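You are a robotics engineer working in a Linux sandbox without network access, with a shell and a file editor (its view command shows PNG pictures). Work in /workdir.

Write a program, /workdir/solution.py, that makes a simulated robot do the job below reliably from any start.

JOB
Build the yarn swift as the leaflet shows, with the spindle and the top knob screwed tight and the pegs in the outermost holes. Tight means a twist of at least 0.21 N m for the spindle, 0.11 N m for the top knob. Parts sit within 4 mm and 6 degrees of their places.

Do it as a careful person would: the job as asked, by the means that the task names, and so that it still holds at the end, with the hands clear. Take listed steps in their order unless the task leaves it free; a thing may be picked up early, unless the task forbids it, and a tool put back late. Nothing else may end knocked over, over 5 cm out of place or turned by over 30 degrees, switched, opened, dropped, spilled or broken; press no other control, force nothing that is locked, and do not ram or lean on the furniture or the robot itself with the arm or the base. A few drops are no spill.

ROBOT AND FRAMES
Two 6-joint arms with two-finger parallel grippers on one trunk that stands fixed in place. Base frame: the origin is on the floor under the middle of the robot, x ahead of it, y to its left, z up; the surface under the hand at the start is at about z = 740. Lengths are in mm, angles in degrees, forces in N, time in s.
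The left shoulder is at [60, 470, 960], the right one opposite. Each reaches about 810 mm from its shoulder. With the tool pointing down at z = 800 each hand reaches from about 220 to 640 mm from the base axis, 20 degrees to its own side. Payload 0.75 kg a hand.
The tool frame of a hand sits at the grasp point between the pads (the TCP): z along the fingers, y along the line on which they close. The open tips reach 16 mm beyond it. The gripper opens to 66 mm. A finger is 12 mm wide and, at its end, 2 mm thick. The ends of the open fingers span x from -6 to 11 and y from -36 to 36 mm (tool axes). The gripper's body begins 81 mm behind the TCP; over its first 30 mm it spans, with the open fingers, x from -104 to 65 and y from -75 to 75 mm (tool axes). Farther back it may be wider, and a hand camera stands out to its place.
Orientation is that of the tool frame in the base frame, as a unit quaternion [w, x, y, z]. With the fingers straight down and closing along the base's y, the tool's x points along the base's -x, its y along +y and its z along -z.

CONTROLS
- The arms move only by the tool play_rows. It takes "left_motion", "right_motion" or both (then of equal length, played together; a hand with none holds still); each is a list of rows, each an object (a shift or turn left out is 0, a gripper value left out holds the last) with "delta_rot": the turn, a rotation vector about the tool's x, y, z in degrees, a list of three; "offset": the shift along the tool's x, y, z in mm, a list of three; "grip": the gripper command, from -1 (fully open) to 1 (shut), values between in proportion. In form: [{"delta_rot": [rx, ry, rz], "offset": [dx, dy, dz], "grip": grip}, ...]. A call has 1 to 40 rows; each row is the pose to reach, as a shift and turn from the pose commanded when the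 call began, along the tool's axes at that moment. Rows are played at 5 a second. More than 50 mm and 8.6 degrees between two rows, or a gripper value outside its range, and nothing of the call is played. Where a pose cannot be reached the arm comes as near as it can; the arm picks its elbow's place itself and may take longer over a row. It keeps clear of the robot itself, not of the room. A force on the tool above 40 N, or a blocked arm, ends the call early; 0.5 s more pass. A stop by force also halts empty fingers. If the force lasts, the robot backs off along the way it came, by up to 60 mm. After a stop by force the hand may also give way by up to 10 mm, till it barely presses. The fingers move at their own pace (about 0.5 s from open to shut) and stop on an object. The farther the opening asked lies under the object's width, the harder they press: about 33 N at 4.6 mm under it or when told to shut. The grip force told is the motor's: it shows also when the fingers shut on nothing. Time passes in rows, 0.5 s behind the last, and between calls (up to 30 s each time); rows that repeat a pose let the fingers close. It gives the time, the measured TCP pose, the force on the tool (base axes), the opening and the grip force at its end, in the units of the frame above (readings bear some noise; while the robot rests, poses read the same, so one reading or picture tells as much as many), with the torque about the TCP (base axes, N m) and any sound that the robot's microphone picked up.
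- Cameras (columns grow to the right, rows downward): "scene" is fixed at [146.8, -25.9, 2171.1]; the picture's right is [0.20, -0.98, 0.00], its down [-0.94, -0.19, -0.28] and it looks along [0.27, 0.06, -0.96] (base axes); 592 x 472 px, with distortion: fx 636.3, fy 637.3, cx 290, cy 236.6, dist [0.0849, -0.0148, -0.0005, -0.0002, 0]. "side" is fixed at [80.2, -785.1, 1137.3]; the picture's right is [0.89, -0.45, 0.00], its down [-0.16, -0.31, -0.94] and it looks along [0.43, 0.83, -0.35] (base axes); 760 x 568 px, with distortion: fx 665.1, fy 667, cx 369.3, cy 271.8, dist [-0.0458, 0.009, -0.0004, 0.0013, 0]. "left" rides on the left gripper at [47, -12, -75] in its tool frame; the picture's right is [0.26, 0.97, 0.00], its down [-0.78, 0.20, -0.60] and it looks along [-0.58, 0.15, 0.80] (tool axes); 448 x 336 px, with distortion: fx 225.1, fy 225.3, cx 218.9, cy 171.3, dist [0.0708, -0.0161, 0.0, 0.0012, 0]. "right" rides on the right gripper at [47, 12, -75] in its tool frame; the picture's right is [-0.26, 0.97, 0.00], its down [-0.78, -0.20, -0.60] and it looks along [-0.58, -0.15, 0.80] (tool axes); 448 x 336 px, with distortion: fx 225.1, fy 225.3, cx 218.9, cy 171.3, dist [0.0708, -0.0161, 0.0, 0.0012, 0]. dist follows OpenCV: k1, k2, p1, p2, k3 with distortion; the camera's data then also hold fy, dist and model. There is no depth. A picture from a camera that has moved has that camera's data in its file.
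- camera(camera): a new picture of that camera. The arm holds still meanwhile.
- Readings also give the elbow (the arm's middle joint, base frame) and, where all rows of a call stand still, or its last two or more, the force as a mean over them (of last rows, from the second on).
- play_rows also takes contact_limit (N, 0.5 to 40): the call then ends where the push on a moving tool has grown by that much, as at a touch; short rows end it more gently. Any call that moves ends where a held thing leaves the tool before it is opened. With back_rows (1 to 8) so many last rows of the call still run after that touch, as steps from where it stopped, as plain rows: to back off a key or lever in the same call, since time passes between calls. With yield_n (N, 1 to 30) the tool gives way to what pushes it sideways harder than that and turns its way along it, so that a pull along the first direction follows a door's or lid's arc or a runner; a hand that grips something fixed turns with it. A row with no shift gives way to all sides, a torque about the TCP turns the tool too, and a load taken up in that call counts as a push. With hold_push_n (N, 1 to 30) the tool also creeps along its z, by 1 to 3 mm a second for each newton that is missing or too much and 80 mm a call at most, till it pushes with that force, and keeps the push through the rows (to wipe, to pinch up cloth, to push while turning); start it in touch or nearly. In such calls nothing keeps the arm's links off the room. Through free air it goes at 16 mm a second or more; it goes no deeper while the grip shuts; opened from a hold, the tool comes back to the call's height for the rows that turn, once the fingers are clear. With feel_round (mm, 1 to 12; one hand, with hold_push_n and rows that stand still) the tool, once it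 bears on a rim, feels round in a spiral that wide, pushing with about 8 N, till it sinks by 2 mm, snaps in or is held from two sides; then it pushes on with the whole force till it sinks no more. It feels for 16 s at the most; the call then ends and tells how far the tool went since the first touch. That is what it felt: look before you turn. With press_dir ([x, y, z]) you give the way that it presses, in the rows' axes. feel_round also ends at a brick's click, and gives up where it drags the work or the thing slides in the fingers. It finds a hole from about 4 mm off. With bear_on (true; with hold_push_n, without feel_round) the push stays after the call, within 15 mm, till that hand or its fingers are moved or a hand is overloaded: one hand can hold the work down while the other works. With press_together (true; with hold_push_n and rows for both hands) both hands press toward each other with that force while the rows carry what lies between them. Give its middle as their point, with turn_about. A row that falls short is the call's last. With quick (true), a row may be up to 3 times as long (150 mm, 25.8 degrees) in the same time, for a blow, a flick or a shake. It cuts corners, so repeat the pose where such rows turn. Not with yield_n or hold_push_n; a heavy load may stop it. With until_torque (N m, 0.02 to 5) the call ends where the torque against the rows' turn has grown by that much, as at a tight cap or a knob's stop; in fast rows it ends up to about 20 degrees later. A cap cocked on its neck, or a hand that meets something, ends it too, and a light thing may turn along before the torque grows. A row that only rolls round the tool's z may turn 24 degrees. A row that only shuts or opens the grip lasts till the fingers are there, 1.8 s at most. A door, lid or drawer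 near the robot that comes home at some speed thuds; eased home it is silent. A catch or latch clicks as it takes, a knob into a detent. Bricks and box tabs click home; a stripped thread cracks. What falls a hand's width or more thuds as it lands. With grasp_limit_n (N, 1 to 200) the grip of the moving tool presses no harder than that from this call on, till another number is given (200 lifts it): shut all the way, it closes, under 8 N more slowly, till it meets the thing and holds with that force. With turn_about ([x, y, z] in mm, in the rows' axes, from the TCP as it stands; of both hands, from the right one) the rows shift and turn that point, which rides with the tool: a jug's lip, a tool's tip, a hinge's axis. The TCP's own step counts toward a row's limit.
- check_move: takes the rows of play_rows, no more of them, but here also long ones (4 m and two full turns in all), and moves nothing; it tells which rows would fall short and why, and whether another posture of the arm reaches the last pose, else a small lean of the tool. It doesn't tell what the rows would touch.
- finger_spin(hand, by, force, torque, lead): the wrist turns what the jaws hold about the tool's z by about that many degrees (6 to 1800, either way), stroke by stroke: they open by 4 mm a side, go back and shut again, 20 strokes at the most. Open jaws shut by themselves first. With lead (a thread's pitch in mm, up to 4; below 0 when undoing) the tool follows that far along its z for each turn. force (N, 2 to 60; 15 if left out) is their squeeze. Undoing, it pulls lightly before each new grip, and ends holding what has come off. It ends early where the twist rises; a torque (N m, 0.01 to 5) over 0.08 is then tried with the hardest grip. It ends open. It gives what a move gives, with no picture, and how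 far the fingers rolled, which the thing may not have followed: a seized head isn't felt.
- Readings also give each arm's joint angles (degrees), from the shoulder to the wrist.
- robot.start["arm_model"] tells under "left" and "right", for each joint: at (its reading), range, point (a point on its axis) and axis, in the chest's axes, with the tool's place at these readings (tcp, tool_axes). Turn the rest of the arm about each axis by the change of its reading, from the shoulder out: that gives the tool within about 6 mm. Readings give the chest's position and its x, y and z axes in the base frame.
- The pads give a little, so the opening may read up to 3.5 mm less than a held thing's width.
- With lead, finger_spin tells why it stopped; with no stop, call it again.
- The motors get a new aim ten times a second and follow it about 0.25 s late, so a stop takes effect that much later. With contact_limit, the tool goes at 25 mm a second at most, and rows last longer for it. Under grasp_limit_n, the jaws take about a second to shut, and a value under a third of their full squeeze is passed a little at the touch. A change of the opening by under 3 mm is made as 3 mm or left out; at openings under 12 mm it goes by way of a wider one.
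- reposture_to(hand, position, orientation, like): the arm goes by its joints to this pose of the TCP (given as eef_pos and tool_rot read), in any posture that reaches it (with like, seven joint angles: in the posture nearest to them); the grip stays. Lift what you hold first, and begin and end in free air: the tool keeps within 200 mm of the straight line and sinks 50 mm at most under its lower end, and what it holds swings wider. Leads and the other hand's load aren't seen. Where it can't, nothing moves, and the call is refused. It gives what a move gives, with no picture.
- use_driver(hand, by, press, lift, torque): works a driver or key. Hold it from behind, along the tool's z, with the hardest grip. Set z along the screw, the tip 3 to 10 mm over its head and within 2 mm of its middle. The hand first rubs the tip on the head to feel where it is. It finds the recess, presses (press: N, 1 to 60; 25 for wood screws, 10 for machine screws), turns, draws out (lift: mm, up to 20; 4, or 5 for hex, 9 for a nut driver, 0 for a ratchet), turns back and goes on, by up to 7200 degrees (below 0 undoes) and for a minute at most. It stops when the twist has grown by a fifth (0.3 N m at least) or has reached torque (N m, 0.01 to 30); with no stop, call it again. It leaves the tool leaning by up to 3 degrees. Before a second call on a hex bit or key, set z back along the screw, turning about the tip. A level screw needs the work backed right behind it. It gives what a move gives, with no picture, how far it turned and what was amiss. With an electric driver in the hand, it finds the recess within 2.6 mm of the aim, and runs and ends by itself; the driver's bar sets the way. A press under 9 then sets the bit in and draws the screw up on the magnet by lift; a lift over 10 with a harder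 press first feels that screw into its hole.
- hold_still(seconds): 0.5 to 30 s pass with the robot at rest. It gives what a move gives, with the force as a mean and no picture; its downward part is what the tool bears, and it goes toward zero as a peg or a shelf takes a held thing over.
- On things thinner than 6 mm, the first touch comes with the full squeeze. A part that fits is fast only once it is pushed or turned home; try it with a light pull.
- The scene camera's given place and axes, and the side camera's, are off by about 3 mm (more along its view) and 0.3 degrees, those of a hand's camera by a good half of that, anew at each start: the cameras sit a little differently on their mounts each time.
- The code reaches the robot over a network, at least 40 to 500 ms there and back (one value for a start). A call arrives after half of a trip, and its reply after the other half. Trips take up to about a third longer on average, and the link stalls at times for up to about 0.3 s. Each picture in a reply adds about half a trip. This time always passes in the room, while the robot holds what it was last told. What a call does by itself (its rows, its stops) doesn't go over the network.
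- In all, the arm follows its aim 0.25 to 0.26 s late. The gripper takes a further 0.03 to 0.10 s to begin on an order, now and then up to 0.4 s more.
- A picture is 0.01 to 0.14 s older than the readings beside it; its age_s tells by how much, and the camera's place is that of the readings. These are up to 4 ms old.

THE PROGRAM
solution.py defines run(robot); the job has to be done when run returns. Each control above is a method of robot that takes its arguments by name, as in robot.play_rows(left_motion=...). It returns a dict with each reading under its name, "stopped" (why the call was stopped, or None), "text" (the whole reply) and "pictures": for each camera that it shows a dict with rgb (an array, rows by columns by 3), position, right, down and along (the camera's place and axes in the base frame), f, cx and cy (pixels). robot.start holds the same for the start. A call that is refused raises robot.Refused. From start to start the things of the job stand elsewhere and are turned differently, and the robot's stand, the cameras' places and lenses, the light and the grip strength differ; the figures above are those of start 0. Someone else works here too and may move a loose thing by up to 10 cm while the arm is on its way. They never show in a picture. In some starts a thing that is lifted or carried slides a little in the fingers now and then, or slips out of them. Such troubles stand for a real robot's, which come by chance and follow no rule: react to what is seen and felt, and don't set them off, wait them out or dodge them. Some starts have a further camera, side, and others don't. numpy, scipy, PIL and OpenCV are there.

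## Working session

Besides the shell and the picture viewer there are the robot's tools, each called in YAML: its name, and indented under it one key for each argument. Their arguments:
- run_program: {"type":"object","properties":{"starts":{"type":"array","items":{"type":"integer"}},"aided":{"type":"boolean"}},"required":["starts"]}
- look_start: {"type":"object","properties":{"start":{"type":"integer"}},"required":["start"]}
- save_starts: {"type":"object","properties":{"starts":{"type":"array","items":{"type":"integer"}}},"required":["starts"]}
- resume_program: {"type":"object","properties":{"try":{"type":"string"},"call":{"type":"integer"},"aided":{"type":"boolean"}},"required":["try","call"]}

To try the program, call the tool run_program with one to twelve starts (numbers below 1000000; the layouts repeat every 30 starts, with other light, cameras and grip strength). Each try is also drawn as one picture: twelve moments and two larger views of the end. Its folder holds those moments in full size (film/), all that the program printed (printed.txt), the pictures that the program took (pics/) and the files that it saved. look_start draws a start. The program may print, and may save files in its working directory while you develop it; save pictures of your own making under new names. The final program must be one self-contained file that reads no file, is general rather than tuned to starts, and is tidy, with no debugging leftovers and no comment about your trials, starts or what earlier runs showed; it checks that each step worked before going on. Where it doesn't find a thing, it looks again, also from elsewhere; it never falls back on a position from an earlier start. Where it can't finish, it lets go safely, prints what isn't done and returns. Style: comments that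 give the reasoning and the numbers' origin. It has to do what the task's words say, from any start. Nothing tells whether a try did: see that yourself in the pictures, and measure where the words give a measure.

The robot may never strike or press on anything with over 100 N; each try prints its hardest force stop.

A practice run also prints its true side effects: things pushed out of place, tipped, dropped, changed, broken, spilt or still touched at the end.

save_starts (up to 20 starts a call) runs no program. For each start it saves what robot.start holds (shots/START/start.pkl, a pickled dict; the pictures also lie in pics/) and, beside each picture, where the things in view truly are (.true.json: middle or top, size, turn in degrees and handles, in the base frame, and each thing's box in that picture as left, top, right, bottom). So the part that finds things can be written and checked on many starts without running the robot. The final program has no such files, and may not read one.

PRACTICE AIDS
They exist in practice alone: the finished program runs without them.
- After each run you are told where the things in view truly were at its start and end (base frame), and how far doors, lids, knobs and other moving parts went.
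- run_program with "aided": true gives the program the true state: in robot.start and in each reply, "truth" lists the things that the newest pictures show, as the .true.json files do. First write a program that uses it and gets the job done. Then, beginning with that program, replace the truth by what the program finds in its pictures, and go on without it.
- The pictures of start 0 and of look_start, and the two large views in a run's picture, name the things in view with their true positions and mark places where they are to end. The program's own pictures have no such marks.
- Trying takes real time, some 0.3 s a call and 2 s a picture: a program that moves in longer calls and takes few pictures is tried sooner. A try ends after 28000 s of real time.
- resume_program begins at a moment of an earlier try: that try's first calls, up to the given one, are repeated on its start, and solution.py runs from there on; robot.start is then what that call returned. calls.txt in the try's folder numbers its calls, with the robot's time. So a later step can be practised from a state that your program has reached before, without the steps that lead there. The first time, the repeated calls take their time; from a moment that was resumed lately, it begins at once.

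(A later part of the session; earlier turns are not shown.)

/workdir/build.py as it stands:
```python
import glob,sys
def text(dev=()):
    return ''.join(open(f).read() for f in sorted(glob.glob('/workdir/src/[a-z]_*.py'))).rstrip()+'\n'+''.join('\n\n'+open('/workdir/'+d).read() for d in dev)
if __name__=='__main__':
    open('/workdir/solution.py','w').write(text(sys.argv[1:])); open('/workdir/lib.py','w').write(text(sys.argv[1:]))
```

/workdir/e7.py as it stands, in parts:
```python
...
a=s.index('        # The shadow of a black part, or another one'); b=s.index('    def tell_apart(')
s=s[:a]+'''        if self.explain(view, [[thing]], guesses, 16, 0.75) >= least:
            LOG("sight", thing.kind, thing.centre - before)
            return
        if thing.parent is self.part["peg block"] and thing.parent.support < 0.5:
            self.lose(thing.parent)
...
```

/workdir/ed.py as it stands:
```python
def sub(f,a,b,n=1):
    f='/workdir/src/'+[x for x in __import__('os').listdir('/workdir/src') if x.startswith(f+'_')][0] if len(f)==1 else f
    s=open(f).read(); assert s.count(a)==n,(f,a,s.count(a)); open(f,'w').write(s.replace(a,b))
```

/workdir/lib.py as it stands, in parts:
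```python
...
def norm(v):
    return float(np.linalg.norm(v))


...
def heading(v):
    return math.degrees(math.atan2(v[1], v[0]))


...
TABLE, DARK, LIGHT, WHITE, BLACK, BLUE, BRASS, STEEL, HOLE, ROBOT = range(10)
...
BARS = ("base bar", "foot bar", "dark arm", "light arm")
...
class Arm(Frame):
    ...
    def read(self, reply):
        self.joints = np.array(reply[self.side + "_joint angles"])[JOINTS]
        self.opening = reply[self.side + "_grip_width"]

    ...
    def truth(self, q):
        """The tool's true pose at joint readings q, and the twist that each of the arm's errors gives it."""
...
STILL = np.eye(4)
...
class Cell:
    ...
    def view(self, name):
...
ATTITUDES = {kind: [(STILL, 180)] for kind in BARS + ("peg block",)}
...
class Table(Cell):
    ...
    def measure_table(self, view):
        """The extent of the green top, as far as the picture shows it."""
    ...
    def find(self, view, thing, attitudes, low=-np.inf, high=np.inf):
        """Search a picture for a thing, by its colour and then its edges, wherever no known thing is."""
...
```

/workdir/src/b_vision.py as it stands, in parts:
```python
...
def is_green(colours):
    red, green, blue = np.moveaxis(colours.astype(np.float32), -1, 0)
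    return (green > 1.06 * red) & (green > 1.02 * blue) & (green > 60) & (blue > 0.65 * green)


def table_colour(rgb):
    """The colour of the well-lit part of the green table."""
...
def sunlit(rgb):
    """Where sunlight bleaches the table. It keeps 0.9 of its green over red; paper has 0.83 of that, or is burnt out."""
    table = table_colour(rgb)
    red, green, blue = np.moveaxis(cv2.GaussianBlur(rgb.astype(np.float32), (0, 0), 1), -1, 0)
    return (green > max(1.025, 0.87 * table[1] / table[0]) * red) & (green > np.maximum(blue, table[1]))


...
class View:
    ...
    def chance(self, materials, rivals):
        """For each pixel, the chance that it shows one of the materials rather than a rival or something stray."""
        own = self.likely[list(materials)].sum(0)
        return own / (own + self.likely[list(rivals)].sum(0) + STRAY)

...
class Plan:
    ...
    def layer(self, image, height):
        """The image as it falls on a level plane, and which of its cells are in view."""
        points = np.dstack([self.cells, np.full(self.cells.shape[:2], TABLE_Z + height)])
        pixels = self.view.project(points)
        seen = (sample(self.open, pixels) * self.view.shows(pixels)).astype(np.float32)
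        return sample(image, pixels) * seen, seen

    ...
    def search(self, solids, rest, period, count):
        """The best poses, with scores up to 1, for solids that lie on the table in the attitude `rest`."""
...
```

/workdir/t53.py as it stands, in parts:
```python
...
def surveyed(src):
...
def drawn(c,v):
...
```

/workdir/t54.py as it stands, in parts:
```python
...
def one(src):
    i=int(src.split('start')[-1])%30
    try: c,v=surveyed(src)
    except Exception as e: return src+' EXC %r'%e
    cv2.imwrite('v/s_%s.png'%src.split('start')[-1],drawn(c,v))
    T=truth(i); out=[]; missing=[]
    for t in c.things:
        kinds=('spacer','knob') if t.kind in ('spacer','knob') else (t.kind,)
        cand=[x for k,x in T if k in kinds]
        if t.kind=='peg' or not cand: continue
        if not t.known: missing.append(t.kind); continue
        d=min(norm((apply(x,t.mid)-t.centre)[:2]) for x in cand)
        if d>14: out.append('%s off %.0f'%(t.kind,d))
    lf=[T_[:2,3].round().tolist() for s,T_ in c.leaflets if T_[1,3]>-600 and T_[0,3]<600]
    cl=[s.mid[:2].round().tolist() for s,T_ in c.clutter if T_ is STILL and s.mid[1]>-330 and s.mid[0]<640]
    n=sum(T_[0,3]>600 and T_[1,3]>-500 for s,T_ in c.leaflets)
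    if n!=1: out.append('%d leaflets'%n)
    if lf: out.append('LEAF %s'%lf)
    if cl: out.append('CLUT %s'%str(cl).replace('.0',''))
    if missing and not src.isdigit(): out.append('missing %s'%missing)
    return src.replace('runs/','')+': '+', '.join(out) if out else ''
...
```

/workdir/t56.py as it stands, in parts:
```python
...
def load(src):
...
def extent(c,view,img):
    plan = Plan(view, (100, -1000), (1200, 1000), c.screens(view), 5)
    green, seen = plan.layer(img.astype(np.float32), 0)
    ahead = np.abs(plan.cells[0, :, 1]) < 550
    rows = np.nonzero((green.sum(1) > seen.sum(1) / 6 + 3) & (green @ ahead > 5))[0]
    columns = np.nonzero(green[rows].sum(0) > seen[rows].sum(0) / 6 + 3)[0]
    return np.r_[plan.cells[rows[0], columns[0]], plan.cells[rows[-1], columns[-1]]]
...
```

```bash
cd /workdir; export OMP_NUM_THREADS=1 OPENBLAS_NUM_THREADS=1; cat > t58.py <<'EOF'
from t56 import *
def hue(c,least):
    red, green, blue = np.moveaxis(c.astype(np.float32), -1, 0)
    return (green > 1.06 * red) & (green > 1.02 * blue) & (green > least) & (blue > 0.65 * green)
L=(60,50,45,40,35,25)
def one(src):
    try: c,v=load(src)
    except Exception as e: return None
    ch=v.chance([TABLE], [WHITE, BLACK]); s=sunlit(v.rgb)
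    return int(src.split('start')[-1]),[extent(c,v,is_green(v.colour)*ch)]+[extent(c,v,hue(v.colour,l)*np.maximum(ch,s)) for l in L]
if __name__=='__main__':
    runs={}
    for s in sorted(glob.glob('runs/03[1-9]_start*')+glob.glob('runs/0[4-9]*_start*')):
        if os.path.exists(s+'/log.txt') and open(s+'/log.txt').read(3) in ('[3 ','[2 ','[4 '): runs[s.split('start')[1]]=s
    src=list(runs.values())+sorted((s for s in os.listdir('shots') if int(s)>=200),key=int)
    with Pool(2) as p: res=[r for r in p.map(one,src,1) if r]
    print(len(res))
    for n,e in sorted(res,key=lambda x:x[0]%30):
        e=np.array(e); same=np.array([x[1][0] for x in res if x[0]%30==n%30]); med=np.median(same,0)
        if np.ptp(e[:,0])>6 or np.ptp(e[:,3])>6: print(n,n%30,e[:,0],e[:,3]-e[0,3],'median',med[0])
EOF
python3 t58.py
```

```text
149
242 2 [195 195 190 185 185 185 185] [0 0 0 0 0 0 0] median 195.0
9 9 [195 195 180 175 175 175 175] [0 0 0 0 0 0 0] median 190.0
219 9 [185 185 180 180 175 175 175] [0 0 0 0 0 0 0] median 190.0
279 9 [245 225 200 200 200 200 200] [0 0 0 0 0 0 0] median 190.0
220 10 [195 195 185 180 180 180 180] [0 0 0 0 0 0 0] median 205.0
252 12 [190 190 180 180 180 180 180] [0 0 0 0 0 0 0] median 192.5
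77 17 [195 190 190 185 185 185 185] [0 0 0 0 0 0 0] median 195.0
295 25 [195 195 190 185 185 185 185] [0 0 0 0 0 0 0] median 200.0
```

```bash
cd /workdir; export OMP_NUM_THREADS=1 OPENBLAS_NUM_THREADS=1; grep -n "is_green" src/*.py; cat > /tmp/e.py <<'EOF'
from ed import sub
sub('b', '''def is_green(colours):''', '''def is_green(colours, dimmest):''')
sub('b', '''(green > 60) &''', '''(green > dimmest) &''')
sub('b', '''colours[is_green(colours)]''', '''colours[is_green(colours, 60)]''')
sub('f', '''        green, seen = plan.layer(is_green(view.colour) * view.chance([TABLE], [WHITE, BLACK]), 0)
''', '''        # The near edge may lie in the shadow of the robot's stand, or in the sun.
        top = np.maximum(view.chance([TABLE], [WHITE, BLACK]), sunlit(view.rgb))
        green, seen = plan.layer(is_green(view.colour, 50) * top, 0)
''')
EOF
PYTHONPATH=. python3 /tmp/e.py; python3 build.py dev_log.py; python3 t54.py 178 210 290 234 279 255 135 232 140 139
```

```text
src/b_vision.py:18:def is_green(colours):
src/b_vision.py:26:    colours = colours[is_green(colours)]
src/f_survey.py:52:        green, seen = plan.layer(is_green(view.colour) * view.chance([TABLE], [WHITE, BLACK]), 0)
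10 290: spindle off 862
234: knob off 62
279: LEAF [[209.0, 98.0]]
255: CLUT [[538, -314]]
232: dark arm off 61, CLUT [[519, 237], [309, 414]]
```

```bash
cd /workdir; export OMP_NUM_THREADS=1 OPENBLAS_NUM_THREADS=1; cat > t59.py <<'EOF'
from t53 import *
lib.LOG=lambda *a: print(*a)
c,v=surveyed(sys.argv[1])
print(c.low,c.high,table_colour(v.rgb))
for k,x in truth(int(sys.argv[1].split('start')[-1])%30): print(k,x[:3,3].round(),round(heading(x[:,0])))
ims=[drawn(c,v)]+[cv2.cvtColor((ch*255).astype(np.uint8),cv2.COLOR_GRAY2BGR) for ch in (v.chance([LIGHT],[TABLE,DARK]),v.chance([TABLE],[BLACK]))]
cv2.imwrite('v/a.png',np.hstack(ims))
EOF
python3 t59.py 279 | cut -c1-260
```

```text
find peg block True [(0.45, 0.89, array([ 406., -286.])), (0.44, 0.25, array([ 369., -318.]))]
find spindle block False []
find light arm False [(0.78, 0.45, array([321., 384.])), (0.59, 0.35, array([310., 279.])), (0.53, 0.3, array([325., 487.]))]
find dark arm True [(0.89, 0.73, array([222., 296.])), (0.86, 0.76, array([ 230., -207.])), (0.75, 0.58, array([221., 407.]))]
find foot bar True [(0.89, 0.78, array([308., 309.])), (0.71, 0.64, array([315., 371.]))]
find base bar True [(0.89, 0.9, array([384.,  16.]))]
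find spindle False [(0.33, 0.53, array([ 481., -618.])), (0.32, 0.32, array([ 542., -474.])), (0.32, 0.43, array([ 287., -533.]))]
find washer True [(0.72, 0.67, array([506.,  22.]))]
find washer False []
find spacer True [(0.85, 0.72, array([480.,  95.])), (0.78, 0.7, array([571., 104.])), (0.62, 0.31, array([ 261., -540.]))]
find knob True [(0.76, 1.0, array([568., 103.]))]
[ 200 -685] [855 545] [124. 158. 137.]
base bar [381.  17. 740.] 75
foot bar [305. 308. 740.] -96
spacer [478.  96. 740.] 65
washer [503.  22. 740.] 74
dark arm [ 226. -207.  740.] -89
light arm [219. 296. 740.] -90
washer [396. 211. 740.] 6
peg [ 371. -221.  748.] -65
peg [ 392. -265.  748.] -65
peg [ 412. -308.  748.] -65
peg [ 432. -352.  748.] -65
spindle [486. 161. 755.] -4
knob [566. 103. 740.] 23
peg block [ 402. -287.  740.] -65
spindle block [418. 440. 740.] -90
```

View /workdir/v/a.png

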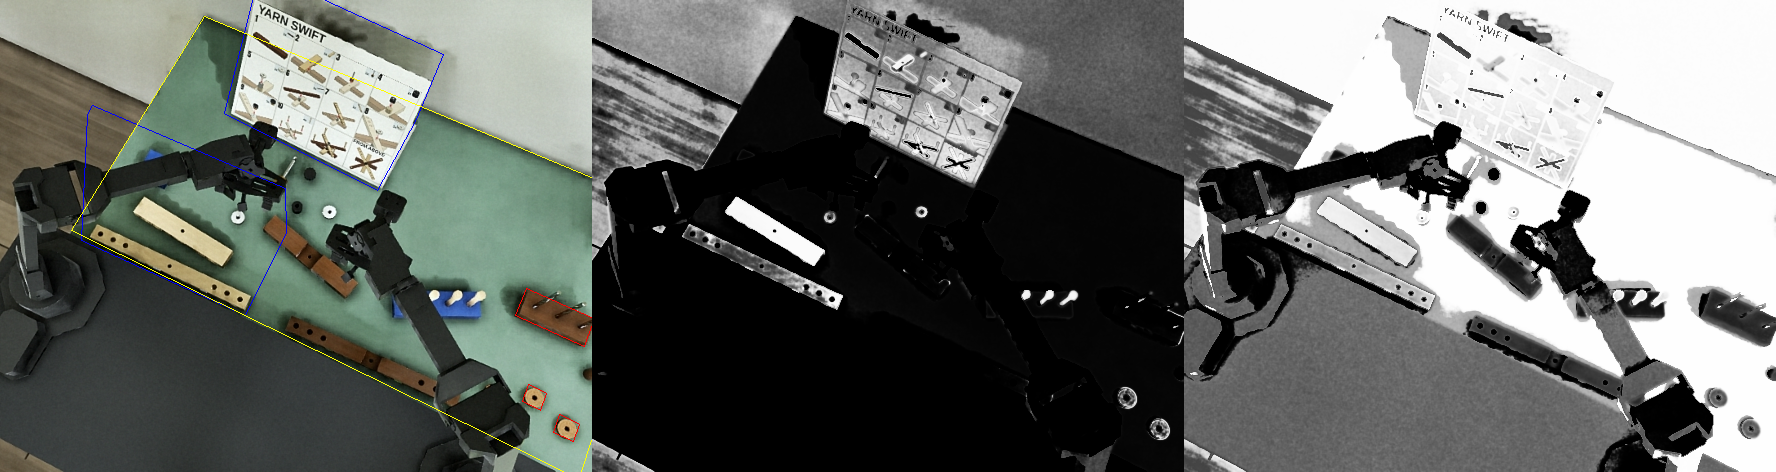

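```bash
cd /workdir; export OMP_NUM_THREADS=1 OPENBLAS_NUM_THREADS=1; cat > t60.py <<'EOF'
"""The bars' search in different orders."""
from t56 import *
ORDERS=[("light arm","dark arm","foot bar","base bar"),("foot bar","light arm","base bar","dark arm"),("foot bar","light arm","dark arm","base bar")]
def one(src):
    n=int(src.split('start')[-1]); T=dict(truth(n%30)); out=[]
    for order in ORDERS:
        try: c,v=load(src)
        except Exception as e: return None
        c.measure_table(v)
        for peg in c.pegs: peg.parent=c.part['peg block']
        res=[]
        for k in ("peg block","spindle block")+order:
            t=c.part[k]; c.find(v,t,ATTITUDES[k][:1])
            if k in order:
                if not t.known: res.append(k+' missing')
                elif norm((t.place-T[k][:3,3])[:2])>14: res.append('%s off %.0f'%(k,norm((t.place-T[k][:3,3])[:2])))
        out.append(sorted(res))
    return n,out
if __name__=='__main__':
    runs={}
    for s in sorted(glob.glob('runs/03[1-9]_start*')+glob.glob('runs/0[4-9]*_start*')):
        if os.path.exists(s+'/log.txt') and open(s+'/log.txt').read(3) in ('[3 ','[2 ','[4 '): runs[s.split('start')[1]]=s
    src=list(runs.values())+sorted((s for s in os.listdir('shots') if int(s)>=200),key=int)
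    with Pool(2) as p: res=[r for r in p.map(one,src,1) if r]
    print(len(res))
    for n,o in res:
        if any(o): print(n,o if o[0]!=o[1] or o[0]!=o[2] else ('same',o[0]))
EOF
time python3 t60.py > mc/order.txt; cat mc/order.txt
```

```text
Still running in the background as job /tmp/bash_jobs.1000/14b74f440aed (pid 18097).
```

```bash
cd /workdir; cat mc/order.txt | cut -c1-200
```

```text
149
78 [[], ['foot bar off 211'], ['foot bar off 211']]
141 [['dark arm off 14'], [], []]
204 [[], ['foot bar off 331'], ['foot bar off 331']]
205 [['light arm off 37'], ['light arm missing'], ['light arm missing']]
207 ('same', ['dark arm missing'])
209 [[], ['foot bar missing'], ['foot bar missing']]
214 ('same', ['foot bar missing'])
216 [['base bar off 20', 'dark arm off 17', 'foot bar off 18', 'light arm off 17'], ['base bar off 20', 'dark arm off 17', 'foot bar off 19', 'light arm off 17'], ['base bar off 20', 'dark arm off 17'
219 [['light arm missing'], [], []]
220 [['base bar off 392', 'dark arm off 221'], ['dark arm off 45'], ['dark arm off 46']]
223 ('same', ['light arm missing'])
224 ('same', ['foot bar missing'])
225 [['dark arm off 49'], ['dark arm off 55'], ['dark arm off 52']]
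231 [['base bar missing', 'foot bar missing'], ['base bar off 402', 'foot bar off 104', 'light arm missing'], ['base bar missing', 'foot bar off 104', 'light arm missing']]
232 [['dark arm off 61', 'foot bar missing', 'light arm missing'], ['dark arm off 62', 'foot bar missing', 'light arm missing'], ['dark arm off 61', 'foot bar missing', 'light arm missing']]
238 ('same', ['foot bar missing'])
239 ('same', ['foot bar off 658', 'light arm missing'])
240 [['light arm missing'], [], []]
241 [[], ['base bar off 288'], []]
247 [['base bar off 21'], ['base bar off 21', 'foot bar missing'], ['base bar off 21', 'foot bar missing']]
251 ('same', ['base bar off 15', 'dark arm off 17'])
252 [['dark arm off 88'], ['dark arm off 144'], ['dark arm off 99']]
256 [['foot bar missing'], ['foot bar off 148', 'light arm missing'], ['foot bar off 148', 'light arm missing']]
258 [['foot bar missing'], ['foot bar off 143', 'light arm missing'], ['foot bar off 143', 'light arm missing']]
262 [['light arm missing'], [], []]
266 ('same', ['foot bar missing'])
267 [['foot bar off 90', 'light arm off 80'], [], []]
268 ('same', ['light arm missing'])
271 [['light arm missing'], [], []]
272 [['foot bar off 487', 'light arm off 126'], ['light arm off 625'], ['light arm off 625']]
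276 [['dark arm missing'], [], ['dark arm missing']]
277 ('same', ['dark arm missing'])
279 [['light arm missing'], [], []]
283 [[], ['foot bar missing'], ['foot bar missing']]
284 [['foot bar off 1254'], ['foot bar off 189', 'light arm missing'], ['foot bar off 189', 'light arm missing']]
293 [[], ['base bar off 311'], []]
296 [['light arm missing'], ['base bar off 339', 'light arm missing'], ['light arm missing']]
297 ('same', ['dark arm missing'])
298 [['foot bar missing'], ['foot bar off 182', 'light arm missing'], ['foot bar off 182', 'light arm missing']]
299 [['light arm missing'], [], []]
```

```bash
cd /workdir; export OMP_NUM_THREADS=1 OPENBLAS_NUM_THREADS=1; cat > /tmp/e.py <<'EOF'
from ed import sub
sub('f', '''            # From above, an upright knob's head hides its boss.
            for score, T in plan.search(thing.solids[thing.kind == "knob" and rest is STILL:], rest, period, 3):
''', '''            # From above, an upright knob's head hides its boss. A bar's twin in colour takes three of the tries.
            solids, tries = thing.solids[thing.kind == "knob" and rest is STILL:], 5 if thing.kind in BARS else 3
            for score, T in plan.search(solids, rest, period, tries):
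''')
sub('f', '''        """A leaflet is a large white patch; the long side of it that faces the robot is its lower edge."""''',
 '''        """A leaflet is a white patch, wider than any bar; the long side of it that faces the robot is its lower edge."""''')
sub('f', '''            if sides:
''', '''            if sides and min(cv2.minAreaRect(patch)[1]) > 60:
''')
EOF
PYTHONPATH=. python3 /tmp/e.py; python3 build.py dev_log.py; sed -i 's/^ORDERS=.*/ORDERS=[("light arm","dark arm","foot bar","base bar")]/; s/if any(o): print.*/if any(o): print(n,o[0])/' t60.py; python3 t59.py 279 | head -7 | cut -c1-220; time python3 t60.py > mc/order2.txt; cat mc/order2.txt | cut -c1-120
```

```text
find peg block True [(0.45, 0.89, array([ 406., -286.])), (0.44, 0.25, array([ 369., -318.]))]
find spindle block False []
find light arm False [(0.78, 0.45, array([321., 384.])), (0.59, 0.35, array([310., 279.])), (0.53, 0.3, array([325., 487.])), (0.4, 0.02, array([296., 179.])), (0.36, 0.62, array([223., 330.]))]
find dark arm True [(0.89, 0.73, array([222., 296.])), (0.86, 0.76, array([ 230., -207.])), (0.75, 0.58, array([221., 407.])), (0.72, 0.5, array([ 233., -311.])), (0.71, 0.41, array([407.,  85.]))]
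find foot bar True [(0.89, 0.78, array([308., 309.])), (0.71, 0.64, array([315., 371.]))]
find base bar True [(0.89, 0.9, array([384.,  16.]))]
find spindle False [(0.33, 0.53, array([ 481., -618.])), (0.32, 0.32, array([ 542., -474.])), (0.32, 0.43, array([ 287., -533.]))]
149
141 ['dark arm off 14']
205 ['light arm off 37']
207 ['dark arm missing']
216 ['base bar off 20', 'dark arm off 17', 'foot bar off 18', 'light arm off 17']
219 ['light arm missing']
220 ['base bar off 392', 'dark arm off 221']
223 ['light arm missing']
224 ['foot bar off 622']
225 ['dark arm off 49']
231 ['base bar missing', 'foot bar missing']
232 ['dark arm off 61', 'foot bar missing', 'light arm missing']
238 ['foot bar missing']
239 ['foot bar off 658', 'light arm missing']
240 ['light arm off 618']
247 ['base bar off 21']
251 ['base bar off 15', 'dark arm off 17']
252 ['dark arm off 88']
256 ['foot bar missing']
258 ['foot bar missing']
266 ['foot bar off 1072']
267 ['foot bar off 90', 'light arm off 80']
268 ['light arm missing']
272 ['foot bar off 487', 'light arm off 126']
276 ['dark arm missing']
277 ['dark arm missing']
279 ['light arm missing']
284 ['foot bar off 1254']
296 ['light arm missing']
297 ['dark arm missing']
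298 ['foot bar missing']
real	5m11.117s
user	10m6.126s
sys	0m2.080s
```

```bash
cd /workdir; export OMP_NUM_THREADS=1 OPENBLAS_NUM_THREADS=1; cat > /tmp/e.py <<'EOF'
from ed import sub
sub('f', '''            # From above, an upright knob's head hides its boss. A bar's twin in colour takes three of the tries.
            solids, tries = thing.solids[thing.kind == "knob" and rest is STILL:], 5 if thing.kind in BARS else 3
            for score, T in plan.search(solids, rest, period, tries):
''', '''            # From above, an upright knob's head hides its boss.
            for score, T in plan.search(thing.solids[thing.kind == "knob" and rest is STILL:], rest, period, 3):
''')
EOF
PYTHONPATH=. python3 /tmp/e.py; python3 build.py dev_log.py; diff -r src_v2 src
```

```text
diff -r src_v2/b_vision.py src/b_vision.py
18c18
< def is_green(colours):
---
> def is_green(colours, dimmest):
20c20
<     return (green > 1.06 * red) & (green > 1.02 * blue) & (green > 60) & (blue > 0.65 * green)
---
>     return (green > 1.06 * red) & (green > 1.02 * blue) & (green > dimmest) & (blue > 0.65 * green)
26c26
<     colours = colours[is_green(colours)]
---
>     colours = colours[is_green(colours, 60)]
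29a30,36
> 
> 
> def sunlit(rgb):
>     """Where sunlight bleaches the table. It keeps 0.9 of its green over red; paper has 0.83 of that, or is burnt out."""
>     table = table_colour(rgb)
>     red, green, blue = np.moveaxis(cv2.GaussianBlur(rgb.astype(np.float32), (0, 0), 1), -1, 0)
>     return (green > max(1.025, 0.87 * table[1] / table[0]) * red) & (green > np.maximum(blue, table[1]))
diff -r src_v2/f_survey.py src/f_survey.py
52c52,54
<         green, seen = plan.layer(is_green(view.colour) * view.chance([TABLE], [WHITE, BLACK]), 0)
---
>         # The near edge may lie in the shadow of the robot's stand, or in the sun.
>         top = np.maximum(view.chance([TABLE], [WHITE, BLACK]), sunlit(view.rgb))
>         green, seen = plan.layer(is_green(view.colour, 50) * top, 0)
63c65
<         """A leaflet is a large white patch; the long side of it that faces the robot is its lower edge."""
---
>         """A leaflet is a white patch, wider than any bar; the long side of it that faces the robot is its lower edge."""
66c68
<         for patch in plan.patches(view.chance([WHITE, LIGHT], [TABLE]), 110 ** 2, 5):
---
>         for patch in plan.patches(view.chance([WHITE, LIGHT], [TABLE]) * ~sunlit(view.rgb), 110 ** 2, 5):
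70c72
<             if sides:
---
>             if sides and min(cv2.minAreaRect(patch)[1]) > 60:
78c80,81
<         for patch in plan.patches(view.chance([DARK, LIGHT, WHITE, BRASS, BLUE], [TABLE, BLACK]), 22 ** 2):
---
>         foreign = view.chance([DARK, LIGHT, WHITE, BRASS, BLUE], [TABLE, BLACK]) * ~sunlit(view.rgb)
>         for patch in plan.patches(foreign, 22 ** 2):
```

run_program:
  starts: [178,210,290,279,234]

```text
start 178: the program ran to its end; ended at 1486 s after 753 calls; force stops 0; side effects: none; picture: runs/051_start178/film.png
truly, at the start (base frame, mm): swift base bar middle [598.0, -155.0, 752.0], turned -93.0 degrees; swift foot bar middle [453.0, 102.0, 752.0], turned 151.0 degrees; spacer middle [413.0, 231.0, 750.0], turned -139.0 degrees; thick washer middle [391.0, -44.0, 744.0], turned -11.0 degrees; swift arm middle [270.0, -211.0, 749.0], turned 92.0 degrees; swift arm middle [285.0, 216.0, 749.0], turned -90.0 degrees; thick washer middle [227.0, 51.0, 744.0], turned -9.0 degrees; yarn peg middle [513.0, -211.0, 807.0], turned -95.0 degrees; yarn peg middle [509.0, -259.0, 807.0], turned -95.0 degrees; yarn peg middle [505.0, -307.0, 807.0], turned -95.0 degrees; yarn peg middle [501.0, -355.0, 807.0], turned -95.0 degrees; spindle middle [514.0, 239.0, 755.0], turned 31.0 degrees; top knob middle [565.0, 335.0, 752.0], turned -58.0 degrees; peg block middle [507.0, -283.0, 755.0], turned -95.0 degrees; spindle block middle [468.0, 390.0, 754.0], turned -90.0 degrees
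truly, at the end (base frame, mm): swift base bar middle [474.0, 181.0, 752.0], turned -36.0 degrees; swift foot bar middle [474.0, 181.0, 752.0], turned 55.0 degrees; spacer middle [474.0, 181.0, 796.0], turned -113.0 degrees; thick washer middle [474.0, 182.0, 810.0], turned 179.0 degrees; swift arm middle [474.0, 182.0, 823.0], turned -23.0 degrees; swift arm middle [474.0, 182.0, 823.0], turned 66.0 degrees; thick washer middle [474.0, 181.0, 836.0], turned -122.0 degrees; yarn peg middle [400.0, 16.0, 876.0], turned -69.0 degrees; yarn peg middle [308.0, 253.0, 876.0], turned -158.0 degrees; yarn peg middle [548.0, 347.0, 876.0], turned 126.0 degrees; yarn peg middle [640.0, 110.0, 876.0], turned 68.0 degrees; spindle middle [474.0, 181.0, 798.0], turned 156.0 degrees; top knob middle [474.0, 181.0, 853.0], turned -88.0 degrees; cork brake ring middle [328.0, -680.0, 744.0], turned -90.0 degrees; yarn guide post middle [458.0, -690.0, 808.0], turned -90.0 degrees; cork brake ring middle [358.0, -600.0, 744.0], turned -90.0 degrees
The swift is built.

start 210: the program ran to its end; ended at 1331 s after 750 calls; force stops 0; side effects: none; picture: runs/051_start210/film.png
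truly, at the start (base frame, mm): swift base bar middle [537.0, -28.0, 752.0], turned -5.0 degrees; swift foot bar middle [411.0, 321.0, 752.0], turned -95.0 degrees; spacer middle [605.0, 277.0, 750.0], turned -145.0 degrees; thick washer middle [575.0, -128.0, 744.0], turned -133.0 degrees; swift arm middle [320.0, -199.0, 749.0], turned -97.0 degrees; swift arm middle [315.0, 267.0, 749.0], turned -92.0 degrees; thick washer middle [477.0, 124.0, 744.0], turned 101.0 degrees; yarn peg middle [486.0, -227.0, 807.0], turned -100.0 degrees; yarn peg middle [478.0, -274.0, 807.0], turned -100.0 degrees; yarn peg middle [470.0, -321.0, 807.0], turned -100.0 degrees; yarn peg middle [462.0, -369.0, 807.0], turned -100.0 degrees; spindle middle [685.0, 126.0, 755.0], turned -85.0 degrees; top knob middle [514.0, 465.0, 752.0], turned -21.0 degrees; peg block middle [474.0, -298.0, 755.0], turned -100.0 degrees; spindle block middle [518.0, 390.0, 754.0], turned -90.0 degrees
truly, at the end (base frame, mm): swift base bar middle [475.0, 153.0, 752.0], turned 45.0 degrees; swift foot bar middle [475.0, 153.0, 752.0], turned -44.0 degrees; spacer middle [476.0, 153.0, 796.0], turned -148.0 degrees; thick washer middle [475.0, 154.0, 836.0], turned -82.0 degrees; swift arm middle [475.0, 154.0, 823.0], turned 157.0 degrees; swift arm middle [475.0, 154.0, 823.0], turned 66.0 degrees; thick washer middle [476.0, 154.0, 810.0], turned -130.0 degrees; yarn peg middle [402.0, -12.0, 876.0], turned -83.0 degrees; yarn peg middle [309.0, 225.0, 876.0], turned -172.0 degrees; yarn peg middle [548.0, 320.0, 876.0], turned 125.0 degrees; yarn peg middle [642.0, 83.0, 876.0], turned 80.0 degrees; spindle middle [475.0, 153.0, 798.0], turned 27.0 degrees; top knob middle [475.0, 153.0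, 853.0], turned -3.0 degrees; cork brake ring middle [378.0, -680.0, 744.0], turned -90.0 degrees; cork brake ring middle [408.0, -600.0, 744.0], turned -90.0 degrees; cork brake ring middle [378.0, -520.0, 744.0], turned -90.0 degrees
The swift is built.

start 290: the program ran to its end; ended at 1662 s after 799 calls; force stops 0; side effects: none; picture: runs/051_start290/film.png
truly, at the start (base frame, mm): swift base bar middle [598.0, 135.0, 752.0], turned -55.0 degrees; swift foot bar middle [419.0, 403.0, 752.0], turned -85.0 degrees; spacer middle [781.0, 437.0, 750.0], turned -116.0 degrees; thick washer middle [543.0, -58.0, 744.0], turned -123.0 degrees; swift arm middle [313.0, -95.0, 749.0], turned -95.0 degrees; swift arm middle [329.0, 422.0, 749.0], turned -91.0 degrees; thick washer middle [456.0, 188.0, 744.0], turned 76.0 degrees; yarn peg middle [403.0, -39.0, 807.0], turned -81.0 degrees; yarn peg middle [410.0, -86.0, 807.0], turned -81.0 degrees; yarn peg middle [418.0, -133.0, 807.0], turned -81.0 degrees; yarn peg middle [425.0, -181.0, 807.0], turned -81.0 degrees; spindle middle [556.0, 380.0, 755.0], turned 153.0 degrees; top knob middle [466.0, 105.0, 752.0], turned -152.0 degrees; peg block middle [414.0, -110.0, 755.0], turned -81.0 degrees; spindle block middle [518.0, 540.0, 754.0], turned -90.0 degrees; cork brake ring middle [378.0, -370.0, 744.0], turned -90.0 degrees
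truly, at the end (base frame, mm): swift base bar middle [493.0, 218.0, 752.0], turned 34.0 degrees; swift foot bar middle [493.0, 218.0, 752.0], turned -56.0 degrees; spacer middle [493.0, 218.0, 796.0], turned -55.0 degrees; thick washer middle [493.0, 218.0, 836.0], turned -62.0 degrees; swift arm middle [493.0, 217.0, 823.0], turned 45.0 degrees; swift arm middle [493.0, 217.0, 823.0], turned -45.0 degrees; thick washer middle [493.0, 218.0, 810.0], turned -23.0 degrees; yarn peg middle [622.0, 345.0, 876.0], turned -45.0 degrees; yarn peg middle [363.0, 344.0, 876.0], turned 33.0 degrees; yarn peg middle [622.0, 90.0, 876.0], turned 12.0 degrees; yarn peg middle [364.0, 90.0, 876.0], turned -79.0 degrees; spindle middle [493.0, 218.0, 798.0], turned 21.0 degrees; top knob middle [493.0, 218.0, 853.0], turned 146.0 degrees; cork brake ring middle [378.0, -530.0, 744.0], turned -90.0 degrees; yarn guide post middle [508.0, -540.0, 808.0], turned -90.0 degrees; cork brake ring middle [408.0, -450.0, 744.0], turned -90.0 degrees
The swift is built.

start 279: the program ran to its end; ended at 1581 s after 866 calls; force stops 0; side effects: none; picture: runs/051_start279/film.png
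truly, at the start (base frame, mm): swift base bar middle [381.0, 17.0, 752.0], turned 75.0 degrees; swift foot bar middle [305.0, 308.0, 752.0], turned -96.0 degrees; spacer middle [478.0, 96.0, 750.0], turned 65.0 degrees; thick washer middle [503.0, 22.0, 744.0], turned 74.0 degrees; swift arm middle [226.0, -207.0, 749.0], turned -89.0 degrees; swift arm middle [219.0, 296.0, 749.0], turned -90.0 degrees; thick washer middle [396.0, 212.0, 744.0], turned 6.0 degrees; yarn peg middle [371.0, -221.0, 807.0], turned -65.0 degrees; yarn peg middle [392.0, -265.0, 807.0], turned -65.0 degrees; yarn peg middle [412.0, -308.0, 807.0], turned -65.0 degrees; yarn peg middle [432.0, -352.0, 807.0], turned -65.0 degrees; spindle middle [539.0, 157.0, 755.0], turned -4.0 degrees; top knob middle [566.0, 103.0, 752.0], turned 23.0 degrees; peg block middle [402.0, -287.0, 755.0], turned -65.0 degrees; spindle block middle [418.0, 440.0, 754.0], turned -90.0 degrees; leaflet middle [719.0, 138.0, 873.0], turned -93.0 degrees
truly, at the end (base frame, mm): swift base bar middle [369.0, 187.0, 752.0], turned 97.0 degrees; swift foot bar middle [369.0, 187.0, 752.0], turned 7.0 degrees; spacer middle [369.0, 186.0, 796.0], turned 116.0 degrees; thick washer middle [369.0, 187.0, 836.0], turned -100.0 degrees; swift arm middle [368.0, 187.0, 823.0], turned -126.0 degrees; swift arm middle [369.0, 187.0, 823.0], turned 144.0 degrees; thick washer middle [369.0, 187.0, 810.0], turned -168.0 degrees; yarn peg middle [261.0, 41.0, 876.0], turned -36.0 degrees; yarn peg middle [515.0, 81.0, 876.0], turned 133.0 degrees; yarn peg middle [221.0, 292.0, 876.0], turned 111.0 degrees; yarn peg middle [476.0, 332.0, 876.0], turned 132.0 degrees; spindle middle [369.0, 187.0, 798.0], turned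 -100.0 degrees; top knob middle [369.0, 187.0, 853.0], turned 10.0 degrees; yarn guide post middle [408.0, -640.0, 808.0], turned -90.0 degrees; cork brake ring middle [278.0, -630.0, 744.0], turned -90.0 degrees; steel rod middle [486.0, -578.0, 836.0], turned -90.0 degrees
The swift is built.

start 234: the program ran to its end; ended at 866 s after 361 calls; force stops 0; side effects: none; picture: runs/051_start234/film.png
truly, at the start (base frame, mm): swift base bar middle [504.0, 113.0, 752.0], turned -88.0 degrees; swift foot bar middle [626.0, 356.0, 752.0], turned 0.0 degrees; spacer middle [562.0, 154.0, 750.0], turned 14.0 degrees; thick washer middle [625.0, -124.0, 744.0], turned 171.0 degrees; swift arm middle [400.0, -112.0, 749.0], turned -91.0 degrees; swift arm middle [297.0, 294.0, 749.0], turned 85.0 degrees; thick washer middle [444.0, 353.0, 744.0], turned -154.0 degrees; yarn peg middle [552.0, -102.0, 807.0], turned -111.0 degrees; yarn peg middle [535.0, -147.0, 807.0], turned -111.0 degrees; yarn peg middle [518.0, -191.0, 807.0], turned -111.0 degrees; yarn peg middle [501.0, -236.0, 807.0], turned -111.0 degrees; spindle middle [622.0, 226.0, 755.0], turned 92.0 degrees; top knob middle [433.0, 299.0, 752.0], turned -3.0 degrees; peg block middle [526.0, -169.0, 755.0], turned -111.0 degrees; spindle block middle [518.0, 490.0, 754.0], turned -90.0 degrees; cork brake ring middle [378.0, -420.0, 744.0], turned -90.0 degrees
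truly, at the end (base frame, mm): swift base bar middle [504.0, 113.0, 752.0], turned -88.0 degrees; swift foot bar middle [626.0, 356.0, 752.0], turned 0.0 degrees; spacer middle [562.0, 154.0, 750.0], turned 14.0 degrees; thick washer middle [625.0, -124.0, 744.0], turned 171.0 degrees; swift arm middle [400.0, -112.0, 749.0], turned -91.0 degrees; swift arm middle [297.0, 294.0, 749.0], turned 85.0 degrees; thick washer middle [444.0, 353.0, 744.0], turned -154.0 degrees; yarn peg middle [552.0, -102.0, 807.0], turned -111.0 degrees; yarn peg middle [535.0, -147.0, 807.0], turned -111.0 degrees; yarn peg middle [518.0, -191.0, 807.0], turned -111.0 degrees; yarn peg middle [501.0, -236.0, 807.0], turned -111.0 degrees; spindle middle [622.0, 226.0, 755.0], turned 92.0 degrees; top knob middle [433.0, 299.0, 752.0], turned -3.0 degrees; cork brake ring middle [378.0, -580.0, 744.0], turned -90.0 degrees; yarn guide post middle [508.0, -590.0, 808.0], turned -90.0 degrees; cork brake ring middle [408.0, -500.0, 744.0], turned -90.0 degrees
Stopped because the dark arm is nowhere to be seen. Not done: fit the base bar, fit the foot bar, fit the spindle, fit the spacer, fit the washer, fit the dark arm, fit the light arm, fit the washer, fit the knob, fit the peg, fit the peg, fit the peg, fit the peg.
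```

```bash
cd /workdir; export OMP_NUM_THREADS=1 OPENBLAS_NUM_THREADS=1; cut -c1-200 runs/051_start234/log.txt | head -70; ls runs/051_start234 | head -20; ls runs/051_start234/pics | wc -l
```

```text
[3 9] find peg block True [(0.71, 0.91, array([ 532., -170.]))]
[3 9] find spindle block True [(0.95, 0.94, array([521., 490.]))]
[3 9] find light arm True [(0.55, 0.82, array([ 405., -114.])), (0.46, 0.87, array([301., 291.]))]
[3 9] find dark arm False [(0.58, 0.38, array([507.,  38.])), (0.51, 0.35, array([500., 186.])), (0.38, 0.31, array([511., -60.]))]
[3 9] find foot bar True [(0.69, 0.95, array([630., 356.]))]
[3 9] find base bar True [(0.9, 0.85, array([508., 112.]))]
[3 9] find spindle True [(0.44, 0.76, array([628., 173.])), (0.34, 0.52, array([ 403., -394.]))]
[3 9] find washer True [(0.55, 1.0, array([ 631., -126.]))]
[3 9] find washer True [(0.48, 0.98, array([447., 351.]))]
[3 9] find spacer True [(0.62, 0.78, array([567., 153.])), (0.58, 0.52, array([435., 297.]))]
[3 9] find knob True [(0.57, 0.91, array([438., 297.]))]
[5 18] calibrate right 0 251 380 [ 0.16  0.26 -0.15 -4.16 -0.36  1.77  0.91  1.12  0.09]
[7 21] calibrate right 0 252 294 [ 0.62  0.26 -0.24 -4.26  0.07  2.32  1.24  0.45  0.33]
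[9 26] calibrate right 0 276 323 [ 1.06  0.3  -0.28 -4.25  0.05  2.85  1.52 -0.15  0.36]
[11 32] calibrate right 0 102 127 [ 1.14  0.22 -0.2  -4.25  0.06  2.96  1.82  0.04  0.65]
[14 42] calibrate left 0 274 299 [ 0.08  0.23 -0.09  0.6   0.32 -4.55  1.23 -0.17  0.24]
[16 45] calibrate left 0 215 232 [-0.08  0.19 -0.08  0.68  0.45 -4.73  1.57 -0.34  0.22]
[18 50] calibrate left 0 250 280 [-0.37  0.13 -0.11  0.88  0.68 -5.1   1.8  -0.72  0.34]
[20 56] calibrate left 0 87 112 [-0.38  0.12 -0.03  0.97  0.6  -5.12  2.21 -0.88  0.51]
[22 63] review []
[22 63] nudged [] blank []
[22 63] find dark arm False []
[22 63] find dark arm False [(0.24, 0.29, array([ 563., -417.]))]
[23 63] find dark arm False [(0.37, 0.16, array([270., 321.])), (0.28, 0.3, array([270., 122.]))]
[23 63] find dark arm False [(0.44, 0.36, array([285., 312.])), (0.34, 0.13, array([294., 414.])), (0.3, 0.11, array([270., 194.]))]
[25 69] find dark arm False []
[25 69] find dark arm False []
[27 73] find dark arm False []
[27 73] find dark arm False [(0.23, 0.36, array([ 374., -442.])), (0.23, 0.32, array([ 392., -225.])), (0.23, 0.28, array([ 386., -346.]))]
[29 79] find dark arm False []
[29 79] find dark arm False []
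[31 86] find dark arm False [(0.25, 0.62, array([298., 293.]))]
[31 86] find dark arm False [(0.25, 0.62, array([298., 293.]))]
[33 91] find dark arm False []
[33 91] find dark arm False []
[35 95] find dark arm False []
[35 95] find dark arm False [(0.28, 0.16, array([ 674., -450.])), (0.24, 0.15, array([ 478., -426.])), (0.22, 0.11, array([ 578., -414.]))]
[37 99] find dark arm False []
[37 99] find dark arm False []
[40 107] find dark arm False []
[40 107] find dark arm False []
[42 111] find dark arm False []
[42 111] find dark arm False [(0.39, 0.29, array([294., 577.])), (0.32, 0.01, array([402., 594.])), (0.24, 0.3, array([510., 582.]))]
[44 117] find dark arm False []
[44 117] find dark arm False [(0.26, 0.34, array([ 559., -449.])), (0.23, 0.1, array([ 366., -450.])), (0.23, 0.24, array([ 470., -258.]))]
[46 124] find dark arm False []
[46 124] find dark arm False []
[48 129] find dark arm False []
[48 129] find dark arm False [(0.42, 0.17, array([ 754., -414.])), (0.34, 0.08, array([ 598., -430.])), (0.33, 0.14, array([ 434., -422.]))]
[50 133] find dark arm False []
[50 133] find dark arm False []
[52 136] find dark arm False []
[52 136] find dark arm False [(0.37, 0.16, array([ 734., -446.])), (0.31, 0.13, array([ 562., -426.])), (0.29, 0.13, array([ 438., -418.]))]
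[52 136] TROUBLE base bar the dark arm is nowhere to be seen 
[56 144] review []
[56 144] nudged [] blank []
[56 144] find dark arm False []
[56 144] find dark arm False [(0.24, 0.29, array([ 563., -417.]))]
[57 144] find dark arm False [(0.36, 0.14, array([270., 329.])), (0.27, 0.18, array([270., 225.])), (0.25, 0.15, array([270., 121.]))]
[57 144] find dark arm False [(0.43, 0.38, array([285., 315.])), (0.34, 0.11, array([294., 414.])), (0.29, 0.12, array([270., 194.]))]
[59 150] find dark arm False []
[59 150] find dark arm False []
[61 154] find dark arm False []
[61 154] find dark arm False [(0.23, 0.36, array([ 392., -224.])), (0.22, 0.34, array([ 374., -436.]))]
[63 160] find dark arm False []
[63 160] find dark arm False []
[65 167] find dark arm False [(0.29, 0.63, array([297., 293.])), (0.23, 0.38, array([289., 187.]))]
[65 167] find dark arm False [(0.29, 0.62, array([297., 293.])), (0.24, 0.58, array([307., 410.])), (0.23, 0.4, array([288., 176.]))]
[67 172] find dark arm False []
[67 172] find dark arm False []
calls.pkl
calls.txt
film
film.png
fit003_0.jpg
fit005_0.jpg
fit007_0.jpg
fit009_0.jpg
fit011_0.jpg
fit014_0.jpg
fit016_0.jpg
fit018_0.jpg
fit020_0.jpg
fit022_0.jpg
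fit056_0.jpg
fit090_0.jpg
fit124_0.jpg
fit158_0.jpg
fit192_0.jpg
fit226_0.jpg
346
```

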